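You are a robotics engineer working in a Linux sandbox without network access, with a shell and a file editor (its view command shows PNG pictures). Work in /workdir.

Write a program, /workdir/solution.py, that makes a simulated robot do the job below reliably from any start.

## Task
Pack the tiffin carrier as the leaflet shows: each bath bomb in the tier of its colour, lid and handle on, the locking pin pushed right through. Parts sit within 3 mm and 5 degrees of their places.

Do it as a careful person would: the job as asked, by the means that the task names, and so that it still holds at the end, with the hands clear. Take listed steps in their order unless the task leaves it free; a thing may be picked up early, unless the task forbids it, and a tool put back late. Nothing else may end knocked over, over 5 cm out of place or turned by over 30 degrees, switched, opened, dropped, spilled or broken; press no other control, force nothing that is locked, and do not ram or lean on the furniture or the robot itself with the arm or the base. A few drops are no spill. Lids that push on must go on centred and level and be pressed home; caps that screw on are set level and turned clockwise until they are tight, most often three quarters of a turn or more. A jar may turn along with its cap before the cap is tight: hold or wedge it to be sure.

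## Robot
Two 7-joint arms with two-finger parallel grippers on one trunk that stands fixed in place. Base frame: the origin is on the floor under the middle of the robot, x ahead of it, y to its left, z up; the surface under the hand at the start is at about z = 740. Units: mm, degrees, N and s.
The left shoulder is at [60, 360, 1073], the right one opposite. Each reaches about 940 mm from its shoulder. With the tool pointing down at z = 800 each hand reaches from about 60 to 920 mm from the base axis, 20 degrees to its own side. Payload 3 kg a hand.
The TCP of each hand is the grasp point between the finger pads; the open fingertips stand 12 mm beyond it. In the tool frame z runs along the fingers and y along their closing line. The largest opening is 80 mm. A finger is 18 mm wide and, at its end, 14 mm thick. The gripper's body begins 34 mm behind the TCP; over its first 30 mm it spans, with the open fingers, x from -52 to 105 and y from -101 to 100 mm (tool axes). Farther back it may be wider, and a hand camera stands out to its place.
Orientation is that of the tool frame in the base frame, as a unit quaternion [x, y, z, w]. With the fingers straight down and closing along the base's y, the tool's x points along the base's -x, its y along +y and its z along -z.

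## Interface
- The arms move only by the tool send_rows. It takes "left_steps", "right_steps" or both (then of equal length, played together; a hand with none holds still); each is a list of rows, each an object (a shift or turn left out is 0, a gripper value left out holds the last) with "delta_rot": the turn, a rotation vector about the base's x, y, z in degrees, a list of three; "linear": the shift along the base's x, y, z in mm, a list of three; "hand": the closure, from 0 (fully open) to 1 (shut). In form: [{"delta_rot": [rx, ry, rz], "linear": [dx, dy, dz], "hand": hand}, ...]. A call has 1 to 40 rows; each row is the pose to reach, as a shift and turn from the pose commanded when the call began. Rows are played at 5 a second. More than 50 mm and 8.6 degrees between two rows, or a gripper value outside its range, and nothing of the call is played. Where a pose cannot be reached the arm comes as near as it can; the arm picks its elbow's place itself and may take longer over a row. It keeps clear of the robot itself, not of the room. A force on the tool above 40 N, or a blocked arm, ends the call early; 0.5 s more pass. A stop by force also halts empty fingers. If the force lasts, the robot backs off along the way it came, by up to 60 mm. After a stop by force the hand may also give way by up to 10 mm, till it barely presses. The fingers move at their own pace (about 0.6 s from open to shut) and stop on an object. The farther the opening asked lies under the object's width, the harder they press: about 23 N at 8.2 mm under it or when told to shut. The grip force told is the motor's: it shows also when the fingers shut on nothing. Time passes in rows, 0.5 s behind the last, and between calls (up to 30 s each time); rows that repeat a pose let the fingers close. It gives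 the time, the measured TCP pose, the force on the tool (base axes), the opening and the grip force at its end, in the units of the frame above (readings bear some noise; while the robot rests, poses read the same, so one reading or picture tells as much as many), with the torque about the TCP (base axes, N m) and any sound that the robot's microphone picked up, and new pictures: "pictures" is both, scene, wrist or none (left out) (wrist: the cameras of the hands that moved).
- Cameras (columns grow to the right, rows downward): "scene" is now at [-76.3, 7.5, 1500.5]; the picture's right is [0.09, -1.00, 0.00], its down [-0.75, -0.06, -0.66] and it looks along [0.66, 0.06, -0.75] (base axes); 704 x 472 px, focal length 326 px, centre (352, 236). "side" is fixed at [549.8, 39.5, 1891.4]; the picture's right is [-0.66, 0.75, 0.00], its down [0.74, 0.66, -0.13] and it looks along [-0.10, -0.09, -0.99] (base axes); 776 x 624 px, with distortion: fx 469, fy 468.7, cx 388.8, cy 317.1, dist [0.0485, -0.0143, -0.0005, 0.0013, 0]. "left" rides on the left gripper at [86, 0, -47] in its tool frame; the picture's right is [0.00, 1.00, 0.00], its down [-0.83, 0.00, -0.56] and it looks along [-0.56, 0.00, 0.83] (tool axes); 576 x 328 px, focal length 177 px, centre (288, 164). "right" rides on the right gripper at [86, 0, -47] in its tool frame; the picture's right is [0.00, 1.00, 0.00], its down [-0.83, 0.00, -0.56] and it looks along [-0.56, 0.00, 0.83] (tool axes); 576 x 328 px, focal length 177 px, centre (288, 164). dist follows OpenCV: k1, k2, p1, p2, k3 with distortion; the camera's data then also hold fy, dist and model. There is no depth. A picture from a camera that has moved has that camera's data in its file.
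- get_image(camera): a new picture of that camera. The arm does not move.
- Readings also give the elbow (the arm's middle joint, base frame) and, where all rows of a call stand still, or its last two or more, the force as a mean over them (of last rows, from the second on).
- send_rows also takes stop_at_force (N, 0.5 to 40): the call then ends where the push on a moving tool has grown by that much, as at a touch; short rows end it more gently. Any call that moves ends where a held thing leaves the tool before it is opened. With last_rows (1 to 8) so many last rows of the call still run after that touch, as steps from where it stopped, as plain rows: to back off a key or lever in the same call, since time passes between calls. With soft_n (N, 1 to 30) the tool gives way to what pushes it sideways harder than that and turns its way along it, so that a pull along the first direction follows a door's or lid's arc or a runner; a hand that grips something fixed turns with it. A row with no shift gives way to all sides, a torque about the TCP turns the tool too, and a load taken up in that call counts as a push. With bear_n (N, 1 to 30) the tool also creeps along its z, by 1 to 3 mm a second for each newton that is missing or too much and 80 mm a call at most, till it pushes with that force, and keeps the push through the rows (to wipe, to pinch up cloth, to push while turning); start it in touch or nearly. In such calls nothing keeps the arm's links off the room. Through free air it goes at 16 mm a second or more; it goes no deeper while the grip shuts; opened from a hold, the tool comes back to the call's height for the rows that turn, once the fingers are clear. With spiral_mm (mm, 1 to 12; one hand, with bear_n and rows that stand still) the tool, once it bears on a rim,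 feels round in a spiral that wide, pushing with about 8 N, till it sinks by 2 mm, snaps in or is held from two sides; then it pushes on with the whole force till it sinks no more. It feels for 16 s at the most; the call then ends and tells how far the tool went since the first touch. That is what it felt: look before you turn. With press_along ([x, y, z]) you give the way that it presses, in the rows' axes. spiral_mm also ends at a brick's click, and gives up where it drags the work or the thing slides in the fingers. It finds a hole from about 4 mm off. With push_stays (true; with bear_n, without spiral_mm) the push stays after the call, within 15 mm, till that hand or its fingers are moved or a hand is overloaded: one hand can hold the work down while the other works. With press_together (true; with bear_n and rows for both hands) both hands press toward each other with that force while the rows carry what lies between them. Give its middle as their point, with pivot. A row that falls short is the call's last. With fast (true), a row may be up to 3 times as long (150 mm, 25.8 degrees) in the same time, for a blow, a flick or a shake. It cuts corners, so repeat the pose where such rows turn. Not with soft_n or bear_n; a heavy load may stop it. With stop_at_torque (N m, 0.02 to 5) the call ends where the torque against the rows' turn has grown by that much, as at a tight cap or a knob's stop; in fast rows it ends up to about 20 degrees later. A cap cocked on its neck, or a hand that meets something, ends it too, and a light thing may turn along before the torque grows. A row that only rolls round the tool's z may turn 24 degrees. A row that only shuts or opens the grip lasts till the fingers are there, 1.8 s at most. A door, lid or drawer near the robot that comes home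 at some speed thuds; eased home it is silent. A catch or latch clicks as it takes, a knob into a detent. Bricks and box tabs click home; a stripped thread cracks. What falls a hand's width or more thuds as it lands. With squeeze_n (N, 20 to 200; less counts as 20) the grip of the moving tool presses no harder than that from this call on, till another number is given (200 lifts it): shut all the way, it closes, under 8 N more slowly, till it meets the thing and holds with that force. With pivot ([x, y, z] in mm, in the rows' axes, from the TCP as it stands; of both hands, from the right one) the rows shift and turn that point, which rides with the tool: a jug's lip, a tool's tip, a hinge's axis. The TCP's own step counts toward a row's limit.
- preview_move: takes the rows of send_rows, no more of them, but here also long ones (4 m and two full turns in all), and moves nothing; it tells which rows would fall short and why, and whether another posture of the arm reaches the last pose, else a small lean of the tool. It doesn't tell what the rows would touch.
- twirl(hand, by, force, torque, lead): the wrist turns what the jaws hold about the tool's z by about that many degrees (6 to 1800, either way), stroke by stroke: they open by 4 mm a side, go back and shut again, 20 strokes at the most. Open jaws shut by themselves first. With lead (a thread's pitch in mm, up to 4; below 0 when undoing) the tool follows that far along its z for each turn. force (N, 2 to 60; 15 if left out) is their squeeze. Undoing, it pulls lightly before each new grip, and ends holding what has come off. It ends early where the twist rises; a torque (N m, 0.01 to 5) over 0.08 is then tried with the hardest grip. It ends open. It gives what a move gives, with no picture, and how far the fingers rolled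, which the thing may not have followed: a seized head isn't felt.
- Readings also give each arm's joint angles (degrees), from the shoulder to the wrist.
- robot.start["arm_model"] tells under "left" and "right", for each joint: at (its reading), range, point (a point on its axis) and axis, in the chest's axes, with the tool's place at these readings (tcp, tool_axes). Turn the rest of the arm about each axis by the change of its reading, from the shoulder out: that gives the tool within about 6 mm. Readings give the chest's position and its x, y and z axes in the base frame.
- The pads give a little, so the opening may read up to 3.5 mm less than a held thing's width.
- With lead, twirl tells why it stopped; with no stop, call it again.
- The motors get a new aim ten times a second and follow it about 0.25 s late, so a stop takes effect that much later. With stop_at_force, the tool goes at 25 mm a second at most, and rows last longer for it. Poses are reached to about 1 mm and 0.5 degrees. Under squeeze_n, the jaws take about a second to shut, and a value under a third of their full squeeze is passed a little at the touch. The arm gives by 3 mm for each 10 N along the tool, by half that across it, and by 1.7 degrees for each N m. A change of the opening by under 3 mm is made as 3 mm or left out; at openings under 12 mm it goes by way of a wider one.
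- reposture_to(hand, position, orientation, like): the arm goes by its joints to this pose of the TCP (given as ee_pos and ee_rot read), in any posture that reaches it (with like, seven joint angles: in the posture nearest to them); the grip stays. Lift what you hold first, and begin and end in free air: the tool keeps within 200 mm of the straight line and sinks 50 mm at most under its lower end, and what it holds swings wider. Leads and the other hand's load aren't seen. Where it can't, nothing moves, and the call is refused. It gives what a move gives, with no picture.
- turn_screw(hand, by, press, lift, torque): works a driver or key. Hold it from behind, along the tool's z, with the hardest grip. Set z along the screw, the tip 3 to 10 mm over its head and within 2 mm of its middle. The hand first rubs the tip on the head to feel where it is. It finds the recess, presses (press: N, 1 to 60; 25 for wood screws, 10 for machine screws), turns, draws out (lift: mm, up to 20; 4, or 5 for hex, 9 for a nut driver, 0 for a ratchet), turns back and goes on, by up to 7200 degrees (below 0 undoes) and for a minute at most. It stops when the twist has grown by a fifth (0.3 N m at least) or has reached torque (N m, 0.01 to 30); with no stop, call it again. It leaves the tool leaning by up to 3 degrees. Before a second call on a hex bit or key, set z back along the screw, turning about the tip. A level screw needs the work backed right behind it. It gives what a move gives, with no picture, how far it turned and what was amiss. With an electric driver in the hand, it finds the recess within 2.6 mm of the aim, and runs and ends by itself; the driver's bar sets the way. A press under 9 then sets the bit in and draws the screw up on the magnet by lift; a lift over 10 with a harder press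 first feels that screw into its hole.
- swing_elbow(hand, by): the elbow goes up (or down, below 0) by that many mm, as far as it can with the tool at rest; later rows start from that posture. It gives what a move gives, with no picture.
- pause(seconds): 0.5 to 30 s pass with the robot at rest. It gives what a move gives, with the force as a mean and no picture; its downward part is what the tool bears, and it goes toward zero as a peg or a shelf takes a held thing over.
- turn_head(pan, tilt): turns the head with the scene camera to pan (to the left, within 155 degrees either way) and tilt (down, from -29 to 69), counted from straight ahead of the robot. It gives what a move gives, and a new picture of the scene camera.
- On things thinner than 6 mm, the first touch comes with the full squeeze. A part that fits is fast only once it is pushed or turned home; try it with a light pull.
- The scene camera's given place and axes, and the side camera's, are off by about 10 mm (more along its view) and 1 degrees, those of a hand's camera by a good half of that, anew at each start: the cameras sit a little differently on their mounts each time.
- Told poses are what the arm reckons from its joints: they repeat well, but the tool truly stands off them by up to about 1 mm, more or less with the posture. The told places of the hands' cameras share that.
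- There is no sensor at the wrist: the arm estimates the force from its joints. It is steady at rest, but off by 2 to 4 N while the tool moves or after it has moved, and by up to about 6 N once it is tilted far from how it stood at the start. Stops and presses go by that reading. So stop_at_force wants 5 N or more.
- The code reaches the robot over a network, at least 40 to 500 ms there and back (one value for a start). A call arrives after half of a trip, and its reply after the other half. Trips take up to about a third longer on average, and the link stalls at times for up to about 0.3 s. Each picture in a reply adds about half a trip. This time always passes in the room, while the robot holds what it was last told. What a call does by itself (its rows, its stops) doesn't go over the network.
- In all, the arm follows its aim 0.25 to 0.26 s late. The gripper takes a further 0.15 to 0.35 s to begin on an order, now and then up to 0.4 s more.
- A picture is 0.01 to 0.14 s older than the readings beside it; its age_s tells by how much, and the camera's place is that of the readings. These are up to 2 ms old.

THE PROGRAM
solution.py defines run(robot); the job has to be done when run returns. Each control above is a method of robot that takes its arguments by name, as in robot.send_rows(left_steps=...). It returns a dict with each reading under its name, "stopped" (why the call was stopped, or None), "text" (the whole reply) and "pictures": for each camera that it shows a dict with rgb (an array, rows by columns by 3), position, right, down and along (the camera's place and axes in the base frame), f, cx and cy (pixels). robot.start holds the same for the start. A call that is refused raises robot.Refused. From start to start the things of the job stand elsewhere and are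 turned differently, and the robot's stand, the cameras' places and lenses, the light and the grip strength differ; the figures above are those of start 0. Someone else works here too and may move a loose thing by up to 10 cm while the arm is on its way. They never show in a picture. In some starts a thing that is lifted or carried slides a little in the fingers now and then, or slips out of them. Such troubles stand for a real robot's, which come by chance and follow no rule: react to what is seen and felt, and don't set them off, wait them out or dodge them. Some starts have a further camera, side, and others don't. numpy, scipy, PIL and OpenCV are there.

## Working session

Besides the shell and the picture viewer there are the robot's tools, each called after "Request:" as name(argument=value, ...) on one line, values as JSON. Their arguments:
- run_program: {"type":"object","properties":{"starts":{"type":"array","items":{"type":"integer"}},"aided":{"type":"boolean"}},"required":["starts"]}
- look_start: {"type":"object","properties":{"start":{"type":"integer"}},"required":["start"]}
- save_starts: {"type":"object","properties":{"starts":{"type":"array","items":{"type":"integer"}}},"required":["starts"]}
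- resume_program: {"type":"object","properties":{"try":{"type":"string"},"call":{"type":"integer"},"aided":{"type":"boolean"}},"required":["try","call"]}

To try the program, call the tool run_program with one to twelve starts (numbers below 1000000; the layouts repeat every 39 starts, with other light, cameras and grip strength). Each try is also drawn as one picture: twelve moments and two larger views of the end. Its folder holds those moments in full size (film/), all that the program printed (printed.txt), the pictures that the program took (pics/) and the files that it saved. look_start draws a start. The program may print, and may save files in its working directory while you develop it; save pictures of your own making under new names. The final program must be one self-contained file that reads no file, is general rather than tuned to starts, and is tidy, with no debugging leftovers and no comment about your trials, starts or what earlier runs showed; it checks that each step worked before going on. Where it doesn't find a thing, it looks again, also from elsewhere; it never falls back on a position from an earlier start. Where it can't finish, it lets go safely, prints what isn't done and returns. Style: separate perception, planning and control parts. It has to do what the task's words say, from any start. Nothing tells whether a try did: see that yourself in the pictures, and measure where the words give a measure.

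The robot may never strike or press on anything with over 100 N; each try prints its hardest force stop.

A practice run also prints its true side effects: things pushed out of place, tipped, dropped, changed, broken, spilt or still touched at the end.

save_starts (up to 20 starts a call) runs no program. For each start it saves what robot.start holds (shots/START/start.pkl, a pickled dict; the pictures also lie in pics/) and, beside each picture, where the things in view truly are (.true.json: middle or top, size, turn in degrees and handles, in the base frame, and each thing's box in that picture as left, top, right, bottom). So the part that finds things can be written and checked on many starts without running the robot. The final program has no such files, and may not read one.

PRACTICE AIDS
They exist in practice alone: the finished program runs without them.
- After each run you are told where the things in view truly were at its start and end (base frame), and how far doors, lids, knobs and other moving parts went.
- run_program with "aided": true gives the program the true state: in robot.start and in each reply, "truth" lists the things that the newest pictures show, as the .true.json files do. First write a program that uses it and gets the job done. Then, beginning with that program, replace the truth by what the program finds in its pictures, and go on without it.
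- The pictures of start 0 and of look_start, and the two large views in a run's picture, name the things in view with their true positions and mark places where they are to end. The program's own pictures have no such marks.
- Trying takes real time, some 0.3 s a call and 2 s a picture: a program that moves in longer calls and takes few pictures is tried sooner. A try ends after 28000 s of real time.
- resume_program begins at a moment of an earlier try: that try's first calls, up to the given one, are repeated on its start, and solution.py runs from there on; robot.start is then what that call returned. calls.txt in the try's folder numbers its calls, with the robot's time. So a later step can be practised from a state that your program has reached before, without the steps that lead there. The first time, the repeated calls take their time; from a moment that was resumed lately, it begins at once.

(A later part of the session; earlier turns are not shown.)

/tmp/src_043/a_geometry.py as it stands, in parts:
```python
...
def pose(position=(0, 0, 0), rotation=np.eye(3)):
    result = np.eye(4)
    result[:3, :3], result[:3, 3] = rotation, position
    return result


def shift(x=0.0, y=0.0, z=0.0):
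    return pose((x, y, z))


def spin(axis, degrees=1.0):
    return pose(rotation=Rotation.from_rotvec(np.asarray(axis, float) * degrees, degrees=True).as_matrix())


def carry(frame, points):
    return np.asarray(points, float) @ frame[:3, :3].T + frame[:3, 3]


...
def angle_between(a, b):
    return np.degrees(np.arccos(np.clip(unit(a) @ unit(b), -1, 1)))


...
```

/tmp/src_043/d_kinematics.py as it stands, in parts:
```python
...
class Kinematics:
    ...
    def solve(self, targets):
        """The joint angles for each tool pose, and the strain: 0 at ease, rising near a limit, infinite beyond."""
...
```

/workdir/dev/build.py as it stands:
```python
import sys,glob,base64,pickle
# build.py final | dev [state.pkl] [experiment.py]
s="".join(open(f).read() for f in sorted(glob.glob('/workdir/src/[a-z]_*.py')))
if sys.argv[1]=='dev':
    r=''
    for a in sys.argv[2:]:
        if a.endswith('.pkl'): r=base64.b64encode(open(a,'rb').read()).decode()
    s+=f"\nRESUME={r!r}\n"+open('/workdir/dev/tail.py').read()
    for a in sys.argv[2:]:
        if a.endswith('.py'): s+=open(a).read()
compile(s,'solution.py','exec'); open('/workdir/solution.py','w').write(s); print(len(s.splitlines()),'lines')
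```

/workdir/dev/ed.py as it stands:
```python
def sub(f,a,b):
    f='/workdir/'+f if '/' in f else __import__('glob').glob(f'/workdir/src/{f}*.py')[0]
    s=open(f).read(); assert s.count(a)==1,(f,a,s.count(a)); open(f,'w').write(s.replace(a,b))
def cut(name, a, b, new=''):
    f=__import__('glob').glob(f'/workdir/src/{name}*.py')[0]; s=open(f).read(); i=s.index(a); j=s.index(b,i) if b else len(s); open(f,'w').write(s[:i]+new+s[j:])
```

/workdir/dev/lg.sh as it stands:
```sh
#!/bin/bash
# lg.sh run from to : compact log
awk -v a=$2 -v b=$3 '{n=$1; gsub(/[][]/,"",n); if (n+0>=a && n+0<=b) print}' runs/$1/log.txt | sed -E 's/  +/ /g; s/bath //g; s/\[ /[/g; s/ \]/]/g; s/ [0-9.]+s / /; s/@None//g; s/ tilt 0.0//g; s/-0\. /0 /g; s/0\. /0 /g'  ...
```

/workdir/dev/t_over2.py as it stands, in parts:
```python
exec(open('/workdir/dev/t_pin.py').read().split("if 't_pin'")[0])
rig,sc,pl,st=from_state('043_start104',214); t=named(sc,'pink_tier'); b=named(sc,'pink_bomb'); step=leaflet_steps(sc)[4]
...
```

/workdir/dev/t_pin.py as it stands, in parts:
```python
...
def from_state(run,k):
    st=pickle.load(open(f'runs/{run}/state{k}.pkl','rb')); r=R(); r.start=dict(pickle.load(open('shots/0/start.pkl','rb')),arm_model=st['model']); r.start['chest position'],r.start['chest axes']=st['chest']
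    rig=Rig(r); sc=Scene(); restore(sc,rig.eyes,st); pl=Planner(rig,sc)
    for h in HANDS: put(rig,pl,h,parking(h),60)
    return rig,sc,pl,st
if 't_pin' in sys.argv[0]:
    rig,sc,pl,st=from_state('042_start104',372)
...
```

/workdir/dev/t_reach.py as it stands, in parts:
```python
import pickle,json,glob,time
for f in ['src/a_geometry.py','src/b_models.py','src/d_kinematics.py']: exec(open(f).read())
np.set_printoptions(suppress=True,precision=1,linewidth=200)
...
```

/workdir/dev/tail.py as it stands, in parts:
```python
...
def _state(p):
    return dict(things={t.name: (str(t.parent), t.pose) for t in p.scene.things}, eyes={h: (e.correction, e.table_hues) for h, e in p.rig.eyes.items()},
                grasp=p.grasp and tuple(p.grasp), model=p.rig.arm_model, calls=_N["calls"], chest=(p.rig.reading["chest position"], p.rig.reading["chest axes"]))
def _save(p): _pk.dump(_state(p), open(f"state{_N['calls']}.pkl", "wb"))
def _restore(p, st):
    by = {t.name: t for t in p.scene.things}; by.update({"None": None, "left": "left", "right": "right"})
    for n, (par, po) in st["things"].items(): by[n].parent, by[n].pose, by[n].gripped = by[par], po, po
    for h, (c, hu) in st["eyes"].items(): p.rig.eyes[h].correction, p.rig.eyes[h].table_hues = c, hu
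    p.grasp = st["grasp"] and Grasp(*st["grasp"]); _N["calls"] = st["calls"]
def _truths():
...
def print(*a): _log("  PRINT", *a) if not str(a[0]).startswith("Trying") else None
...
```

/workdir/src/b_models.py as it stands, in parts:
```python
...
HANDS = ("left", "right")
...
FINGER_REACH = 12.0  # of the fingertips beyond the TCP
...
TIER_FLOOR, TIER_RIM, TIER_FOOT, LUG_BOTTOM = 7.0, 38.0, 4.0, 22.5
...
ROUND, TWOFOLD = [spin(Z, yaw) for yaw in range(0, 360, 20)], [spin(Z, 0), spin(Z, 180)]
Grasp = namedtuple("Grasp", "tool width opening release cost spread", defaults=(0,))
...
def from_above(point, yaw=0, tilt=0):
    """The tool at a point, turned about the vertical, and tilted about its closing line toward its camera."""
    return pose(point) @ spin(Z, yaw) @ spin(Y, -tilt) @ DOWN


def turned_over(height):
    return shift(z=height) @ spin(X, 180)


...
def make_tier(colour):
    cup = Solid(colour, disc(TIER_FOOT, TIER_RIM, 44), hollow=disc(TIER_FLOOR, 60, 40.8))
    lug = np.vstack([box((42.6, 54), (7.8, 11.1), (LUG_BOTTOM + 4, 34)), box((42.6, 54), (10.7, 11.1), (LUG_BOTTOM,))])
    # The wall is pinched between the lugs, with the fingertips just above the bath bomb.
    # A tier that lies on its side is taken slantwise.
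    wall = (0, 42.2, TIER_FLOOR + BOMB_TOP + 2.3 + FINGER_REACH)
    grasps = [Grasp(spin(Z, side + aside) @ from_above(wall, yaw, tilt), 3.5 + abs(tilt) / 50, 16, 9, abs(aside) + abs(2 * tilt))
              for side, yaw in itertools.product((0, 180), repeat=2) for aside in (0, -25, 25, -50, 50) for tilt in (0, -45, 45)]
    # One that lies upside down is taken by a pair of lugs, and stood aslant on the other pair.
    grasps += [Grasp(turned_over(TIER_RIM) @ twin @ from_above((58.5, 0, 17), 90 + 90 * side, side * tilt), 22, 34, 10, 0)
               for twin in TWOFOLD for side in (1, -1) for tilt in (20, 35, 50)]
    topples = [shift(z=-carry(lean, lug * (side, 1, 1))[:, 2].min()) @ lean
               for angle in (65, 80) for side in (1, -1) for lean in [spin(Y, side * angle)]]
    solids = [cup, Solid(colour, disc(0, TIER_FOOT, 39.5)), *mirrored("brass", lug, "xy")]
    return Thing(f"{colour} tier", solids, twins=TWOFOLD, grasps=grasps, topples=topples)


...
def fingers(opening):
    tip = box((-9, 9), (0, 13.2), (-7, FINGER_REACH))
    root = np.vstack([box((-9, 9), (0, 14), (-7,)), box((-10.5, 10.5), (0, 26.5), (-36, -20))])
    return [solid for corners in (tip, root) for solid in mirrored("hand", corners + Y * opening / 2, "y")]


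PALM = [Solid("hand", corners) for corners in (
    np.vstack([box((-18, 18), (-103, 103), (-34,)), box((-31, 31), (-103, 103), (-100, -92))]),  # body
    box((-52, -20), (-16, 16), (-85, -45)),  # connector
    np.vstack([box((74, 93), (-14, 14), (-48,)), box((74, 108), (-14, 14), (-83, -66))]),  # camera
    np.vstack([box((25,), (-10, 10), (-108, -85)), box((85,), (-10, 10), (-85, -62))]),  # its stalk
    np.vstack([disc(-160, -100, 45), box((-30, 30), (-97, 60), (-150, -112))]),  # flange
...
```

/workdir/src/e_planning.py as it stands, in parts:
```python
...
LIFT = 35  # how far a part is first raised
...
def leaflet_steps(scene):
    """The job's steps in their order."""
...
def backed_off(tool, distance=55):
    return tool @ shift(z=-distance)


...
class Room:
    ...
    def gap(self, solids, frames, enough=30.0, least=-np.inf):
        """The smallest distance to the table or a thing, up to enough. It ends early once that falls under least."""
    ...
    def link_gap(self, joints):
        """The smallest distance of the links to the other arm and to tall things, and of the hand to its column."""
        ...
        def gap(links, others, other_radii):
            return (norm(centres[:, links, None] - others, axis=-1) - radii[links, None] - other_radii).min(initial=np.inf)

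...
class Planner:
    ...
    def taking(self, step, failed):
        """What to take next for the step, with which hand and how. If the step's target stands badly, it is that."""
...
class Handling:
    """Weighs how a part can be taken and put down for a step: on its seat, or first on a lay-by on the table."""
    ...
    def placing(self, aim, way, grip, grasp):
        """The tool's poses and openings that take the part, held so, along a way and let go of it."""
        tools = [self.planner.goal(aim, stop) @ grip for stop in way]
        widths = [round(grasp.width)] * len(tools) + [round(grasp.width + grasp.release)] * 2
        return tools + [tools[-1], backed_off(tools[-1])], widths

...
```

```bash
cd /workdir; cat > /tmp/e1.py <<'EOF'
exec(open('dev/ed.py').read())
cut('b_models','''    grasps += [Grasp(turned_over(TIER_RIM)''','''    solids = [cup,''','''    for tilt, side, twin in itertools.product((0, 15, 30, 50), (1, -1), TWOFOLD):
        sin, cos = np.sin(np.radians(tilt)), np.cos(np.radians(tilt))
        point = (44.5 + FINGER_REACH * sin + 9 * cos, 0, 2.5 + FINGER_REACH * cos + 9 * sin)
        grasps.append(Grasp(turned_over(TIER_RIM) @ twin @ from_above(point, 90 + 90 * side, side * tilt), 22, 34, 10, 0))
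    leans = [spin(Y, angle) for angle in (65, -65, 85, -85)]
    topples = [shift(z=-carry(lean, np.vstack([lug, lug * (-1, 1, 1)]))[:, 2].min()) @ lean for lean in leans]
''')
EOF
python /tmp/e1.py; python dev/t_over.py; python dev/build.py dev runs/043_start104/state214.pkl
```

```text
(559, 338) 0 left pick z [-0.5  -0.   -0.87] x [ 0.87 -0.   -0.5 ] put [424. -16. 876.] [ 0.7   0.7  -0.09] lean 65 [9, 20, 2] 3
(559, 338) 45 left pick z [-0.35 -0.35 -0.87] x [ 0.61  0.61 -0.5 ] put [424. -16. 876.] [ 0.7   0.7  -0.09] lean 65 [7, 15, 5] 2
(559, 338) 90 left pick z [ 0.   -0.5  -0.87] x [ 0.    0.87 -0.5 ] put [424. -16. 876.] [ 0.7   0.7  -0.09] lean 65 [7, 20, 5] 3
(559, 338) 135 left pick z [ 0.  0. -1.] x [-0.71  0.71 -0.  ] put [440.  -0. 882.] [0.7  0.7  0.09] lean 85 [2, 24, 1] 2
(400, -200) 0 left pick z [ 0.5  -0.   -0.87] x [-0.87  0.   -0.5 ] put [424. -16. 876.] [ 0.7   0.7  -0.09] lean 65 [3, 32] 1
(400, -200) 45 left pick z [-0.35 -0.35 -0.87] x [ 0.61  0.61 -0.5 ] put [424. -16. 876.] [ 0.7   0.7  -0.09] lean 65 [3, 15] 0
(400, -200) 90 left pick z [ 0.   -0.5  -0.87] x [ 0.    0.87 -0.5 ] put [424. -16. 876.] [ 0.7   0.7  -0.09] lean 65 [2, 20, 2] 1
(400, -200) 135 left pick z [ 0.35 -0.35 -0.87] x [-0.61  0.61 -0.5 ] put [424. -16. 876.] [ 0.7   0.7  -0.09] lean 65 [3, 26] 0
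(380, 250) 0 left pick z [ 0. -0. -1.] x [-1.  0. -0.] put [440.  -0. 882.] [0.7  0.7  0.09] lean 85 [2, 29] 1
(380, 250) 45 right pick z [ 0.35  0.35 -0.87] x [-0.61 -0.61 -0.5 ] put [456. -16. 876.] [-0.7   0.7  -0.09] lean 65 [3, 26] 1
(380, 250) 90 left pick z [ 0.   -0.5  -0.87] x [ 0.    0.87 -0.5 ] put [424. -16. 876.] [ 0.7   0.7  -0.09] lean 65 [5, 20] 2
(380, 250) 135 left pick z [ 0.  0. -1.] x [-0.71  0.71 -0.  ] put [440.  -0. 882.] [0.7  0.7  0.09] lean 85 [2, 24] 1
(700, -100) 0 left pick z [ 0.5  -0.   -0.87] x [-0.87  0.   -0.5 ] put [424. -16. 876.] [ 0.7   0.7  -0.09] lean 65 [2, 32, 1] 1
(700, -100) 45 left pick z [ 0. -0. -1.] x [-0.71 -0.71 -0.  ] put [440.  -0. 882.] [0.7  0.7  0.09] lean 85 [2, 35, 2] 3
(700, -100) 90 right pick z [ 0.    0.5  -0.87] x [-0.   -0.87 -0.5 ] put [456. -16. 876.] [-0.7   0.7  -0.09] lean 65 [2, 32, 1] 1
(700, -100) 135 left pick z [ 0.35 -0.35 -0.87] x [-0.61  0.61 -0.5 ] put [424. -16. 876.] [ 0.7   0.7  -0.09] lean 65 [2, 26, 1] 1
2069 lines
```

Request:
resume_program(try="043_start104", call=214, aided=true)

```text
start 104: the program ran to its end; ended at 962 s after 256 calls; force stops 0; side effects: none; picture: runs/044_start104/film.png
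truly, at the start (base frame, mm): tiffin frame middle [530.0, 200.0, 834.0], turned 168.0 degrees; green tier middle [652.0, 448.0, 759.0], turned -43.0 degrees; green bath bomb middle [456.0, 90.0, 751.0], turned -144.0 degrees; yellow tier middle [500.0, 327.0, 759.0], turned -7.0 degrees; yellow bath bomb middle [562.0, -33.0, 751.0], turned 48.0 degrees; pink tier middle [708.0, 296.0, 759.0], turned -32.0 degrees; pink bath bomb middle [421.0, -97.0, 751.0], turned -31.0 degrees; blue tier middle [458.0, 487.0, 759.0], turned -83.0 degrees; blue bath bomb middle [575.0, 76.0, 751.0], turned 113.0 degrees; tiffin lid middle [557.0, -237.0, 755.0], turned -64.0 degrees; tiffin handle middle [700.0, 112.0, 786.0], turned -111.0 degrees; locking pin middle [658.0, 124.0, 763.0], turned -111.0 degrees; handle rest middle [681.0, 119.0, 752.0], turned -111.0 degrees
truly, at the end (base frame, mm): tiffin frame middle [530.0, 201.0, 834.0], turned 167.0 degrees; green tier middle [530.0, 201.0, 765.0], turned -13.0 degrees; green bath bomb middle [531.0, 200.0, 764.0], turned -93.0 degrees; yellow tier middle [530.0, 201.0, 799.0], turned -13.0 degrees; yellow bath bomb middle [530.0, 201.0, 798.0], turned 61.0 degrees; pink tier middle [559.0, 338.0, 759.0], turned -46.0 degrees; pink bath bomb middle [557.0, 333.0, 751.0], turned 55.0 degrees; blue tier middle [458.0, 487.0, 759.0], turned -83.0 degrees; blue bath bomb middle [575.0, 76.0, 751.0], turned 113.0 degrees; tiffin lid middle [557.0, -237.0, 755.0], turned -64.0 degrees; tiffin handle middle [700.0, 112.0, 786.0], turned -111.0 degrees; locking pin middle [658.0, 124.0, 763.0], turned -111.0 degrees
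calls 470 pics 79 undone [pink bath bomb, pink tier, blue bath bomb] troubles ["217:pink tier isn't where it was", "226:pink tier isn't where it was", "236:pink tier isn't where it was", "246:pink tier isn't where it was", "253:pink tier isn't where it was", "263:pink tier isn't where it was", "275:pink tier isn't where it was", "283:pink bomb isn't in its tier"] moves []
```

```bash
cd /workdir; python - <<'EOF'
s=open('dev/tail.py').read()
s=s.replace('''grasp=p.grasp and tuple(p.grasp), model''','''fallen=[t.name for t in p.fallen], grasp=p.grasp and tuple(p.grasp), model''')
s=s.replace('''    p.grasp = st["grasp"] and''','''    p.fallen = {by[n] for n in st.get("fallen", ["pink tier"])}
    p.grasp = st["grasp"] and''')
open('dev/tail.py','w').write(s)
EOF
python dev/build.py dev runs/043_start104/state214.pkl
```

```text
2070 lines
```

Request:
resume_program(try="043_start104", call=214, aided=true)

```text
start 104: the program ran to its end; ended at 1086 s after 340 calls; force stops 0; side effects: none; picture: runs/045_start104/film.png
truly, at the start (base frame, mm): tiffin frame middle [530.0, 200.0, 834.0], turned 168.0 degrees; green tier middle [652.0, 448.0, 759.0], turned -43.0 degrees; green bath bomb middle [456.0, 90.0, 751.0], turned -144.0 degrees; yellow tier middle [500.0, 327.0, 759.0], turned -7.0 degrees; yellow bath bomb middle [562.0, -33.0, 751.0], turned 48.0 degrees; pink tier middle [708.0, 296.0, 759.0], turned -32.0 degrees; pink bath bomb middle [421.0, -97.0, 751.0], turned -31.0 degrees; blue tier middle [458.0, 487.0, 759.0], turned -83.0 degrees; blue bath bomb middle [575.0, 76.0, 751.0], turned 113.0 degrees; tiffin lid middle [557.0, -237.0, 755.0], turned -64.0 degrees; tiffin handle middle [700.0, 112.0, 786.0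], turned -111.0 degrees; locking pin middle [658.0, 124.0, 763.0], turned -111.0 degrees; handle rest middle [681.0, 119.0, 752.0], turned -111.0 degrees
truly, at the end (base frame, mm): tiffin frame middle [530.0, 201.0, 834.0], turned 167.0 degrees; green tier middle [530.0, 200.0, 765.0], turned -14.0 degrees; yellow tier middle [530.0, 201.0, 799.0], turned -13.0 degrees; yellow bath bomb middle [530.0, 201.0, 798.0], turned 61.0 degrees; pink tier middle [529.0, 201.0, 833.0], turned -14.0 degrees; blue tier middle [529.0, 201.0, 867.0], turned -13.0 degrees; blue bath bomb middle [530.0, 201.0, 866.0], turned -162.0 degrees; tiffin lid middle [529.0, 201.0, 895.0], turned -42.0 degrees; tiffin handle middle [530.0, 202.0, 942.0], turned -13.0 degrees; locking pin middle [658.0, 124.0, 763.0], turned -111.0 degrees
calls 554 pics 115 undone [locking pin] troubles ['218:pink tier has moved', "241:pink tier isn't where it was", '278:pink bomb stayed in fingers', "418:lid isn't over its place", "482:locking pin can't be taken as it seems to li", "486:locking pin can't be taken as it seems to li", "490:locking pin can't be taken as it seems to li", "497:locking pin can't be taken as it seems to li"] moves ['282:pink tier:4']
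```

```bash
cd /workdir; dev/lg.sh 045_start104 214 262 'slide True\|route\|cpu\|elbow\|left \[\|reposture' 200; echo ...; dev/lg.sh 045_start104 400 425 'slide True\|route\|cpu\|elbow\|left \[\|reposture\|grip' 200;  dev/lg.sh 045_start104 476 492 'slide True\|route\|elbow\|left \[\|reposture' 200; grep -A16 "survey" runs/043_start104/log.txt | cut -c1-120
```

```text
[214] ADVANCE pink tier None []
[215] grip left 16 -> 15.9 0.1
[218] pic [1] pink tier [560 338.2 778.] yaw -45.6 tilt 180.0 sup 0.81/151 ERR [1. 0.2 -0.] 0.4 T180
[218] TROUBLE the pink tier has moved
[218] ADVANCE pink bomb None []
[219] grip left 34 -> 33.9 0.0
[223] FIND [2] pink tier 0.0 ERR [0 0.3 -0.] 0.3 T180
[223] pic [2] pink tier [559. 338.3 778.] yaw -45.7 tilt 180.0 sup 0.38/88 ERR [0 0.3 -0.] 0.3 T180
[225] FIND [3] pink tier 0.0 ERR [-0.2 0.7 -0.] 0.0 T180
[225] pic [2, 3] pink tier [558.8 338.7 778.] yaw -46.0 tilt 180.0 sup 0.34/164 ERR [-0.2 0.7 -0.] 0.0 T180
[227] grip left 0 -> 21.9 42.5
[229] pic [4] pink tier@left slip [0 0 0.7 0 0 0.] sup 0.04/18 ERR [0.2 0.4 0.4] -0.2 T180
[229] ADVANCE pink bomb None []
[233] align [426.6 -13.4 826.8]
[234] pic [5] pink tier@left slip [-0.3 -0.1 -0.4 0.2 -1.7 -0.] sup 0.47/27 ERR [-3.3 -4. 1.2] -0.2 T82
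[236] pic [6] pink tier@left slip [-0.4 -0.3 -0.9 0.1 -1.1 0.1] sup 0.48/26 ERR [-3.7 -4.1 0.9] 1.3 T81
[238] pic [7] pink tier@left slip [-0.4 -0.1 -1. 0 -1.1 0.1] sup 0.48/26 ERR [-3.3 -4.3 0.7] 1.0 T81
[239] grip left 31.9 -> 31.8 0.0
[241] FIND [8] pink tier 0.0 ERR [-18. -23. 34.5] 0.0
[241] LOSE pink tier {'name': 'pink tier', 'centre': [458.0, 23.0, 759.0], 'size': [108.0, 88.0, 38.0], 'yaw': 45.0, 'tilt': 0, 'foot_top_z': [740.0, 778.0]}
[241] TROUBLE the pink tier isn't where it was
[241] ADVANCE pink bomb None [pink tier]
[249] go right [378. -13. 892.] [0.7 0.2] [18 6 29 143 -5 32 51] dq 30.0
[251] go right [435. -61. 892.] [0.7 0.2] [5 7 32 141 -7 33 -56] dq 33.0
[252] FIND [9, 10] pink tier 0.7566137566137566 ERR [-0.8 0 0.] 0.1
[252] ADVANCE pink bomb None []
[253] grip left 62 -> 61.8 0.1
[257] go right [400 -430 1330.] [0.7 0.4] [-24 -34 8 112 4 101 -17] dq 12.0
[262] pic [11] pink bomb [556.4 332.9 740.] yaw 0.2 sup 0.88/64 ERR [-0.6 -0.1 -0.8]
...
[400] go right [557. -237. 822.] [0.3 0.4] [10 20 3 135 -3 26 51] dq 3.0
[401] pic [55] lid [557.2 -237.1 740.] yaw 25.5 sup 0.93/132 ERR [0.2 -0.1 -1.]
[403] pic [55, 56] lid [557.6 -237.4 740.] yaw 25.8 sup 0.94/280 ERR [0.6 -0.4 -1.]
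[407] pic [57] lid@right slip [-0.1 -0.4 0.3 -0.4 0.4 -0.1] sup 0.80/113 ERR [0.1 -0.5 -1.]
[407] ADVANCE lid right []
[413] go right [531. 201. 969.] [0.4 0.2] [41 40 12 76 -9 66 68] dq 13.0
[413] align [0 0 201.7]
[414] pic [58] frame [528.9 201.1 740.] yaw -13.8 sup 0.53/168 ERR [-1.1 0.1 -0.1] -0.8
[414] pic [58] lid@right slip [-0.5 -0.3 1.5 0.7 1. 0.2] sup 0.78/96 ERR [0.5 -0.3 -1.7]
[416] pic [59] frame [528.6 201. 740.] yaw -14.3 sup 0.56/166 ERR [-1.4 0 -0.1] -1.3
[416] pic [59] lid@right slip [-0.9 -0.2 1.9 0.8 0.8 0.2] sup 0.78/91 ERR [0.8 -0.1 -2.2] T1
[417] STOPPED send_rows stopped in row 8 (right hand): the force on the tool changed by as much as was asked; the 
[417] slide False miss [-0.8 -0.1 -5.8 -0.2 0 -0.2] F [0.5 0.7 -1.]
[417] align [0 0 170.2]
[418] pic [60] frame [529.1 201. 740.] yaw -14.0 sup 0.57/204 ERR [-0.9 0 -0.1] -1.0
[418] pic [60] lid@right slip [-2.1 -0.4 2. 1.7 9.8 -0.2] sup 0.80/97 ERR [0.5 -1. -2.9] T9
[418] TROUBLE the lid isn't over its place
[419] ADVANCE lid right []
[423] go right [527. 202. 971.] [0.4 0.3] [45 35 9 84 -16 56 75] dq 12.0
[477] pic [85] handle@left slip [-0.6 0 -0.9 0.1 0.6 -0.1] sup 0.81/93 ERR [0.7 -0.6 0.2] -0.5
[477] at [-0.1 0.4 179.7] ERR [-0.3 0 -0.1] -0.5
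[478] STOPPED send_rows stopped in row 5 (left hand): the force on the tool changed by as much as was asked; the c
[478] slide False miss [0.1 -0.8 -0.9 0 0.1 0.1] F [1.5 -0.8 2.9]
[479] pic [86] handle@left slip [-0.4 -0.1 -0.7 0.1 0.7 -0.2] sup 0.80/90 ERR [-0.3 -0.5 -0.1] -0.3
[479] at [0 0.5 164.4] ERR [-0.5 -0.1 -0.1] -0.6
[480] grip left 27.3 -> 27.3 0.0
[482] track [87] handle@frame [-0.4 0.5 163.5] yaw -0.5 tilt 1.5 sup 0.90/99 ERR [0.3 -0.6 -1.] -0.4
[482] cpu True ERR [-0.3 -0.7 0.] 0.0
[482] ADVANCE locking pin None []
[482] LOSE locking pin {'name': 'locking pin', 'centre': [658.0, 124.0, 763.0], 'size': [139.0, 14.0, 14.0], 'yaw': -111.0, 'tilt': 0, 'foot_top_z': [755.0, 770.0]}
[482] TROUBLE the locking pin can't be taken as it seems to lie
[482] ADVANCE locking pin None [locking pin]
[486] FIND [88, 89] locking pin 0.9333333333333333 ERR [1.5 -0.2 -0.9] -0.2
[486] cpu 0s
[486] ADVANCE locking pin None []
[486] LOSE locking pin {'name': 'locking pin', 'centre': [658.0, 124.0, 763.0], 'size': [139.0, 14.0, 14.0], 'yaw': -111.0, 'tilt': 0, 'foot_top_z': [755.0, 770.0]}
[486] TROUBLE the locking pin can't be taken as it seems to lie
[486] ADVANCE locking pin None [locking pin]
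[490] FIND [90, 91] locking pin 0.9245283018867925 ERR [1. -0.4 -0.9] -0.6
[490] cpu 0s
[490] ADVANCE locking pin None []
[490] LOSE locking pin {'name': 'locking pin', 'centre': [658.0, 124.0, 763.0], 'size': [139.0, 14.0, 14.0], 'yaw': -111.0, 'tilt': 0, 'foot_top_z': [755.0, 770.0]}
[490] TROUBLE the locking pin can't be taken as it seems to lie
[490] ADVANCE locking pin None [locking pin]
[68] survey 27s [-0.6 -0.9 -3.8 -0.4 -0.3  0.5] [ 5.  -3.3  4.7 -0.2 -0.1  0.6] 
   green tier@None [653.2 447.2 740. ] yaw -42.9 tilt 0.0 
   yellow tier@None [500.5 327.  740. ] yaw -7.3 tilt 0.0 
   pink tier@None [708.5 295.8 740. ] yaw -32.4 tilt 0.0 
   blue tier@None [459.5 486.4 740. ] yaw 97.5 tilt 0.0 
   green bath bomb@None [456.4  90.3 740. ] yaw 73.9 tilt 0.0 
   yellow bath bomb@None [561.5 -32.1 740. ] yaw -77.3 tilt 0.0 
   pink bath bomb@None [420.3 -96.6 740. ] yaw 82.0 tilt 0.0 
   blue bath bomb@None [574.7  75.8 740. ] yaw -79.2 tilt 0.0 
   lid@None [ 557.  -236.9  740. ] yaw 25.6 tilt 0.0 
   frame@None [530.4 200.2 740. ] yaw -12.1 tilt 0.0 
   handle@None [699.8 111.7 747.8] yaw -111.2 tilt 0.2 
   locking pin@None [640.   77.4 761.9] yaw 68.7 tilt 0.8 
   handle rest@None [680.1 119.  740. ] yaw 68.5 tilt 0.0 
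   leaflet@None [805.  116.7 740. ] yaw -93.0 tilt 0.0
[68] ADVANCE green bath bomb None []
[69]     grip left 62 -> 62.1 0.0
```

```bash
cd /workdir; cat > dev/t_pin2.py <<'EOF'
exec(open('/workdir/dev/t_pin.py').read().split("if 't_pin'")[0])
rig,sc,pl,st=from_state(sys.argv[1],int(sys.argv[2]))
step=leaflet_steps(sc)[-1]; H=Handling(pl,step,sc.pin)
def rep(h,tools,ops):
    room=H.rooms[h]; J,S=pl.kinematics[h].solve(tools)
    return f"strain {S.max():.1f} J {J[S.argmax()].round()} gaps {min(room.gap(fingers(o),[x]) for x,o in zip(tools,ops)):.1f} {min(room.gap(PALM,[x]) for x in tools):.0f} {min(room.link_gap(j) for j in J):.0f}"
seen=set()
for h in HANDS:
    for g in sc.pin.grasps:
        tool=sc.pin.pose@g.tool; tilt=round(angle_between(g.tool[:3,2],-Z))
        if (h,tilt) in seen and tilt: continue
        seen.add((h,tilt))
        print(h,'take',g.tool[:3,3].round(),tilt,rep(h,[tool,backed_off(tool),shift(z=LIFT)@tool],[round(g.opening)]*3))
        if tilt:
          for w in (0,3,4,5,6,7,10,11,12,13): print('      way',w,rep(h,*H.placing(step,step.ways[w],g.tool,g))) if tilt in(40,60) else 0
t0=time.time(); print(pl.taking(step,[]),time.time()-t0)
EOF
python dev/t_pin2.py 045_start104 482; python dev/show.py 045_start104 2:pink_tier 3:pink_tier 4:pink_tier 5:pink_tier 8 88 sc=1.5 cols=2 full=1
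```

```text
left take [-16.   0.   0.] 40 strain 0.0 J [ 49.  52. -15.  91. -33.  56. -50.] gaps 1.1 22 100
      way 0 strain inf J [  37.  -14.    6.  192.   29.  -38. -179.] gaps 0.8 22 -1
      way 3 strain inf J [  81.  -50.  -80.  193.   19.  -40. -211.] gaps 0.8 21 -66
      way 4 strain inf J [ 25. -34.   8. 181. -94.  31. -86.] gaps 1.2 21 23
      way 5 strain inf J [ 15. -34.  -3. 184. 117.  37.  89.] gaps 0.8 22 -13
      way 6 strain inf J [ 38. -27.   8. 179. -86.  50. -91.] gaps 1.1 22 61
      way 7 strain inf J [ 16.  72.   1.  25.   1. 123.   4.] gaps 0.8 22 85
      way 10 strain inf J [ 25.  74.  -9.  25. -10. 126.  17.] gaps 1.2 21 76
      way 11 strain inf J [  7.  74.  11.  25.  14. 123. -10.] gaps 0.8 21 89
      way 12 strain inf J [ 29.  76. -14.  25. -15. 128.  23.] gaps 1.1 22 83
      way 13 strain inf J [  3.  76.  16.  25.  19. 124. -17.] gaps 0.8 20 82
left take [-16.   0.   0.] 45 strain 0.0 J [ 51.  54. -16.  89. -35.  60. -48.] gaps 0.7 16 111
left take [-16.   0.   0.] 50 strain 0.0 J [ 52.  56. -17.  86. -37.  64. -47.] gaps 0.2 10 121
left take [-16.   0.   0.] 55 strain 0.0 J [ 54.  59. -18.  84. -39.  68. -45.] gaps -0.1 4 132
left take [-16.   0.   0.] 60 strain 0.0 J [ 55.  61. -18.  81. -41.  72. -44.] gaps 0.6 -2 142
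      way 0 strain inf J [  37.   30.   -0.  186.   20.  -93. -166.] gaps 0.8 30 -52
      way 3 strain inf J [  15.   38.   -1.  183.  -14. -105. -156.] gaps 0.7 30 -58
      way 4 strain inf J [-21. -87. 101. 192. -33. -38. -87.] gaps 0.7 30 -55
      way 5 strain inf J [  12.   44.   -4.  180.  -27. -110. -147.] gaps 0.7 30 -66
      way 6 strain inf J [  41.  -27.    7.  185. -113.   56.  -69.] gaps 0.7 30 4
      way 7 strain inf J [ 15.  73.   3.  26.   1. 136.   4.] gaps 0.8 -6 70
      way 10 strain inf J [ 22.  74.  -9.  26.  -2. 137.  21.] gaps 0.7 -16 69
      way 11 strain inf J [  9.  75.  13.  26.   5. 136. -13.] gaps 0.7 -26 72
      way 12 strain inf J [ 25.  75. -14.  26.  -3. 138.  29.] gaps 0.7 -26 66
      way 13 strain inf J [  6.  76.  17.  26.   7. 137. -22.] gaps 0.7 -43 67
left take [20.  0.  8.] 0 strain 1.3 J [ 25.  36.  -0. 105.  -1.  39.  94.] gaps 9.9 6 -33
left take [20.  0.  8.] 0 strain 0.0 J [ 25.  43.  -0. 104.  -1.  34. -86.] gaps 9.9 6 -33
left take [45.  0.  9.] 0 strain 1.0 J [ 22.  36.  -0. 105.  -1.  39.  91.] gaps 11.1 -3 -48
left take [45.  0.  9.] 0 strain 0.0 J [ 22.  42.  -0. 104.  -1.  34. -89.] gaps 11.1 -3 -48
left take [70.  0. 10.] 0 strain 0.8 J [ 20.  36.  -0. 105.  -1.  39.  89.] gaps 12.4 -10 -49
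left take [70.  0. 10.] 0 strain 0.0 J [ 20.  42.  -0. 104.  -1.  34. -91.] gaps 12.4 -10 -49
right take [-16.   0.   0.] 40 strain inf J [ -1.  62.  38. 104.  -5.  -5. 128.] gaps 1.1 22 112
      way 0 strain 0.0 J [ 85.  32. -12. 101. -43.  54. -64.] gaps 0.8 22 -34
      way 3 strain 0.0 J [ 85.  47. -11.  76. -33.  86. -92.] gaps 0.8 21 -67
      way 4 strain 1.4 J [ 71.  22. -12. 115. -80.  26. -26.] gaps 1.2 21 -4
      way 5 strain inf J [  77.   71.  -17.   33.  -33.  107. -122.] gaps 0.8 22 -65
      way 6 strain inf J [  80.   25.  -10.  116. -101.   33.   11.] gaps 1.1 22 27
      way 7 strain inf J [ 28.  73.  12.  25.  12. 107.  45.] gaps 0.8 22 102
      way 10 strain inf J [23. 77. 20. 25. 21. 94. 27.] gaps 1.2 21 123
      way 11 strain inf J [ 33.  72.   6.  25.   5. 119.  61.] gaps 0.8 21 74
      way 12 strain inf J [19. 78. 22. 28. 31. 87. 21.] gaps 1.1 22 102
      way 13 strain inf J [ 35.  71.   3.  25.   3. 124.  68.] gaps 0.8 20 60
right take [-16.   0.   0.] 45 strain inf J [ -6.  67.  42. 105. -12.  -9. 129.] gaps 0.7 16 125
right take [-16.   0.   0.] 50 strain inf J [-10.  72.  46. 105. -19. -12. 129.] gaps 0.2 10 136
right take [-16.   0.   0.] 55 strain inf J [-14.  78.  49. 105. -24. -14. 128.] gaps -0.1 4 145
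right take [-16.   0.   0.] 60 strain inf J [-18.  84.  53. 104. -27. -16. 123.] gaps 0.6 -2 150
      way 0 strain 0.3 J [ 81.  39. -19.  97. -64.  55. -56.] gaps 0.8 30 -89
      way 3 strain 0.0 J [ 82.  48. -18.  83. -53.  73. -89.] gaps 0.7 30 -58
      way 4 strain 2.0 J [ 80.  35. -18. 105. -86.  44. -14.] gaps 0.7 30 -55
      way 5 strain 0.0 J [  83.   54.  -19.   75.  -51.   82. -104.] gaps 0.7 30 -63
      way 6 strain 3.8 J [ 78.  34. -17. 107. -99.  45.   9.] gaps 0.7 30 -24
      way 7 strain inf J [ 24.  75.  17.  25.  15. 115.  45.] gaps 0.8 -6 107
      way 10 strain inf J [ 20.  78.  23.  25.  21. 108.  23.] gaps 0.7 -16 115
      way 11 strain inf J [ 27.  73.  12.  25.  11. 123.  67.] gaps 0.7 -26 89
      way 12 strain inf J [ 18.  80.  27.  25.  24. 106.  12.] gaps 0.7 -26 97
      way 13 strain inf J [ 29.  73.  10.  25.   9. 126.  78.] gaps 0.7 -43 80
right take [20.  0.  8.] 0 strain 0.0 J [ 37.  58.   0.  73.   1.  48. -31.] gaps 9.9 6 19
right take [20.  0.  8.] 0 strain inf J [  37.   58.    0.   73.    1.   48. -211.] gaps 9.9 6 19
right take [45.  0.  9.] 0 strain 0.1 J [ 38.  63.   0.  64.   1.  53. -30.] gaps 11.1 -3 -4
right take [45.  0.  9.] 0 strain inf J [  38.   63.    0.   64.    1.   53. -210.] gaps 11.1 -3 -4
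right take [70.  0. 10.] 0 strain 2.7 J [ 39.  70.   0.  51.   0.  59. -29.] gaps 12.4 -10 -26
right take [70.  0. 10.] 0 strain inf J [  39.   70.    0.   51.    0.   59. -209.] gaps 12.4 -10 -26
None 14.392042398452759
```

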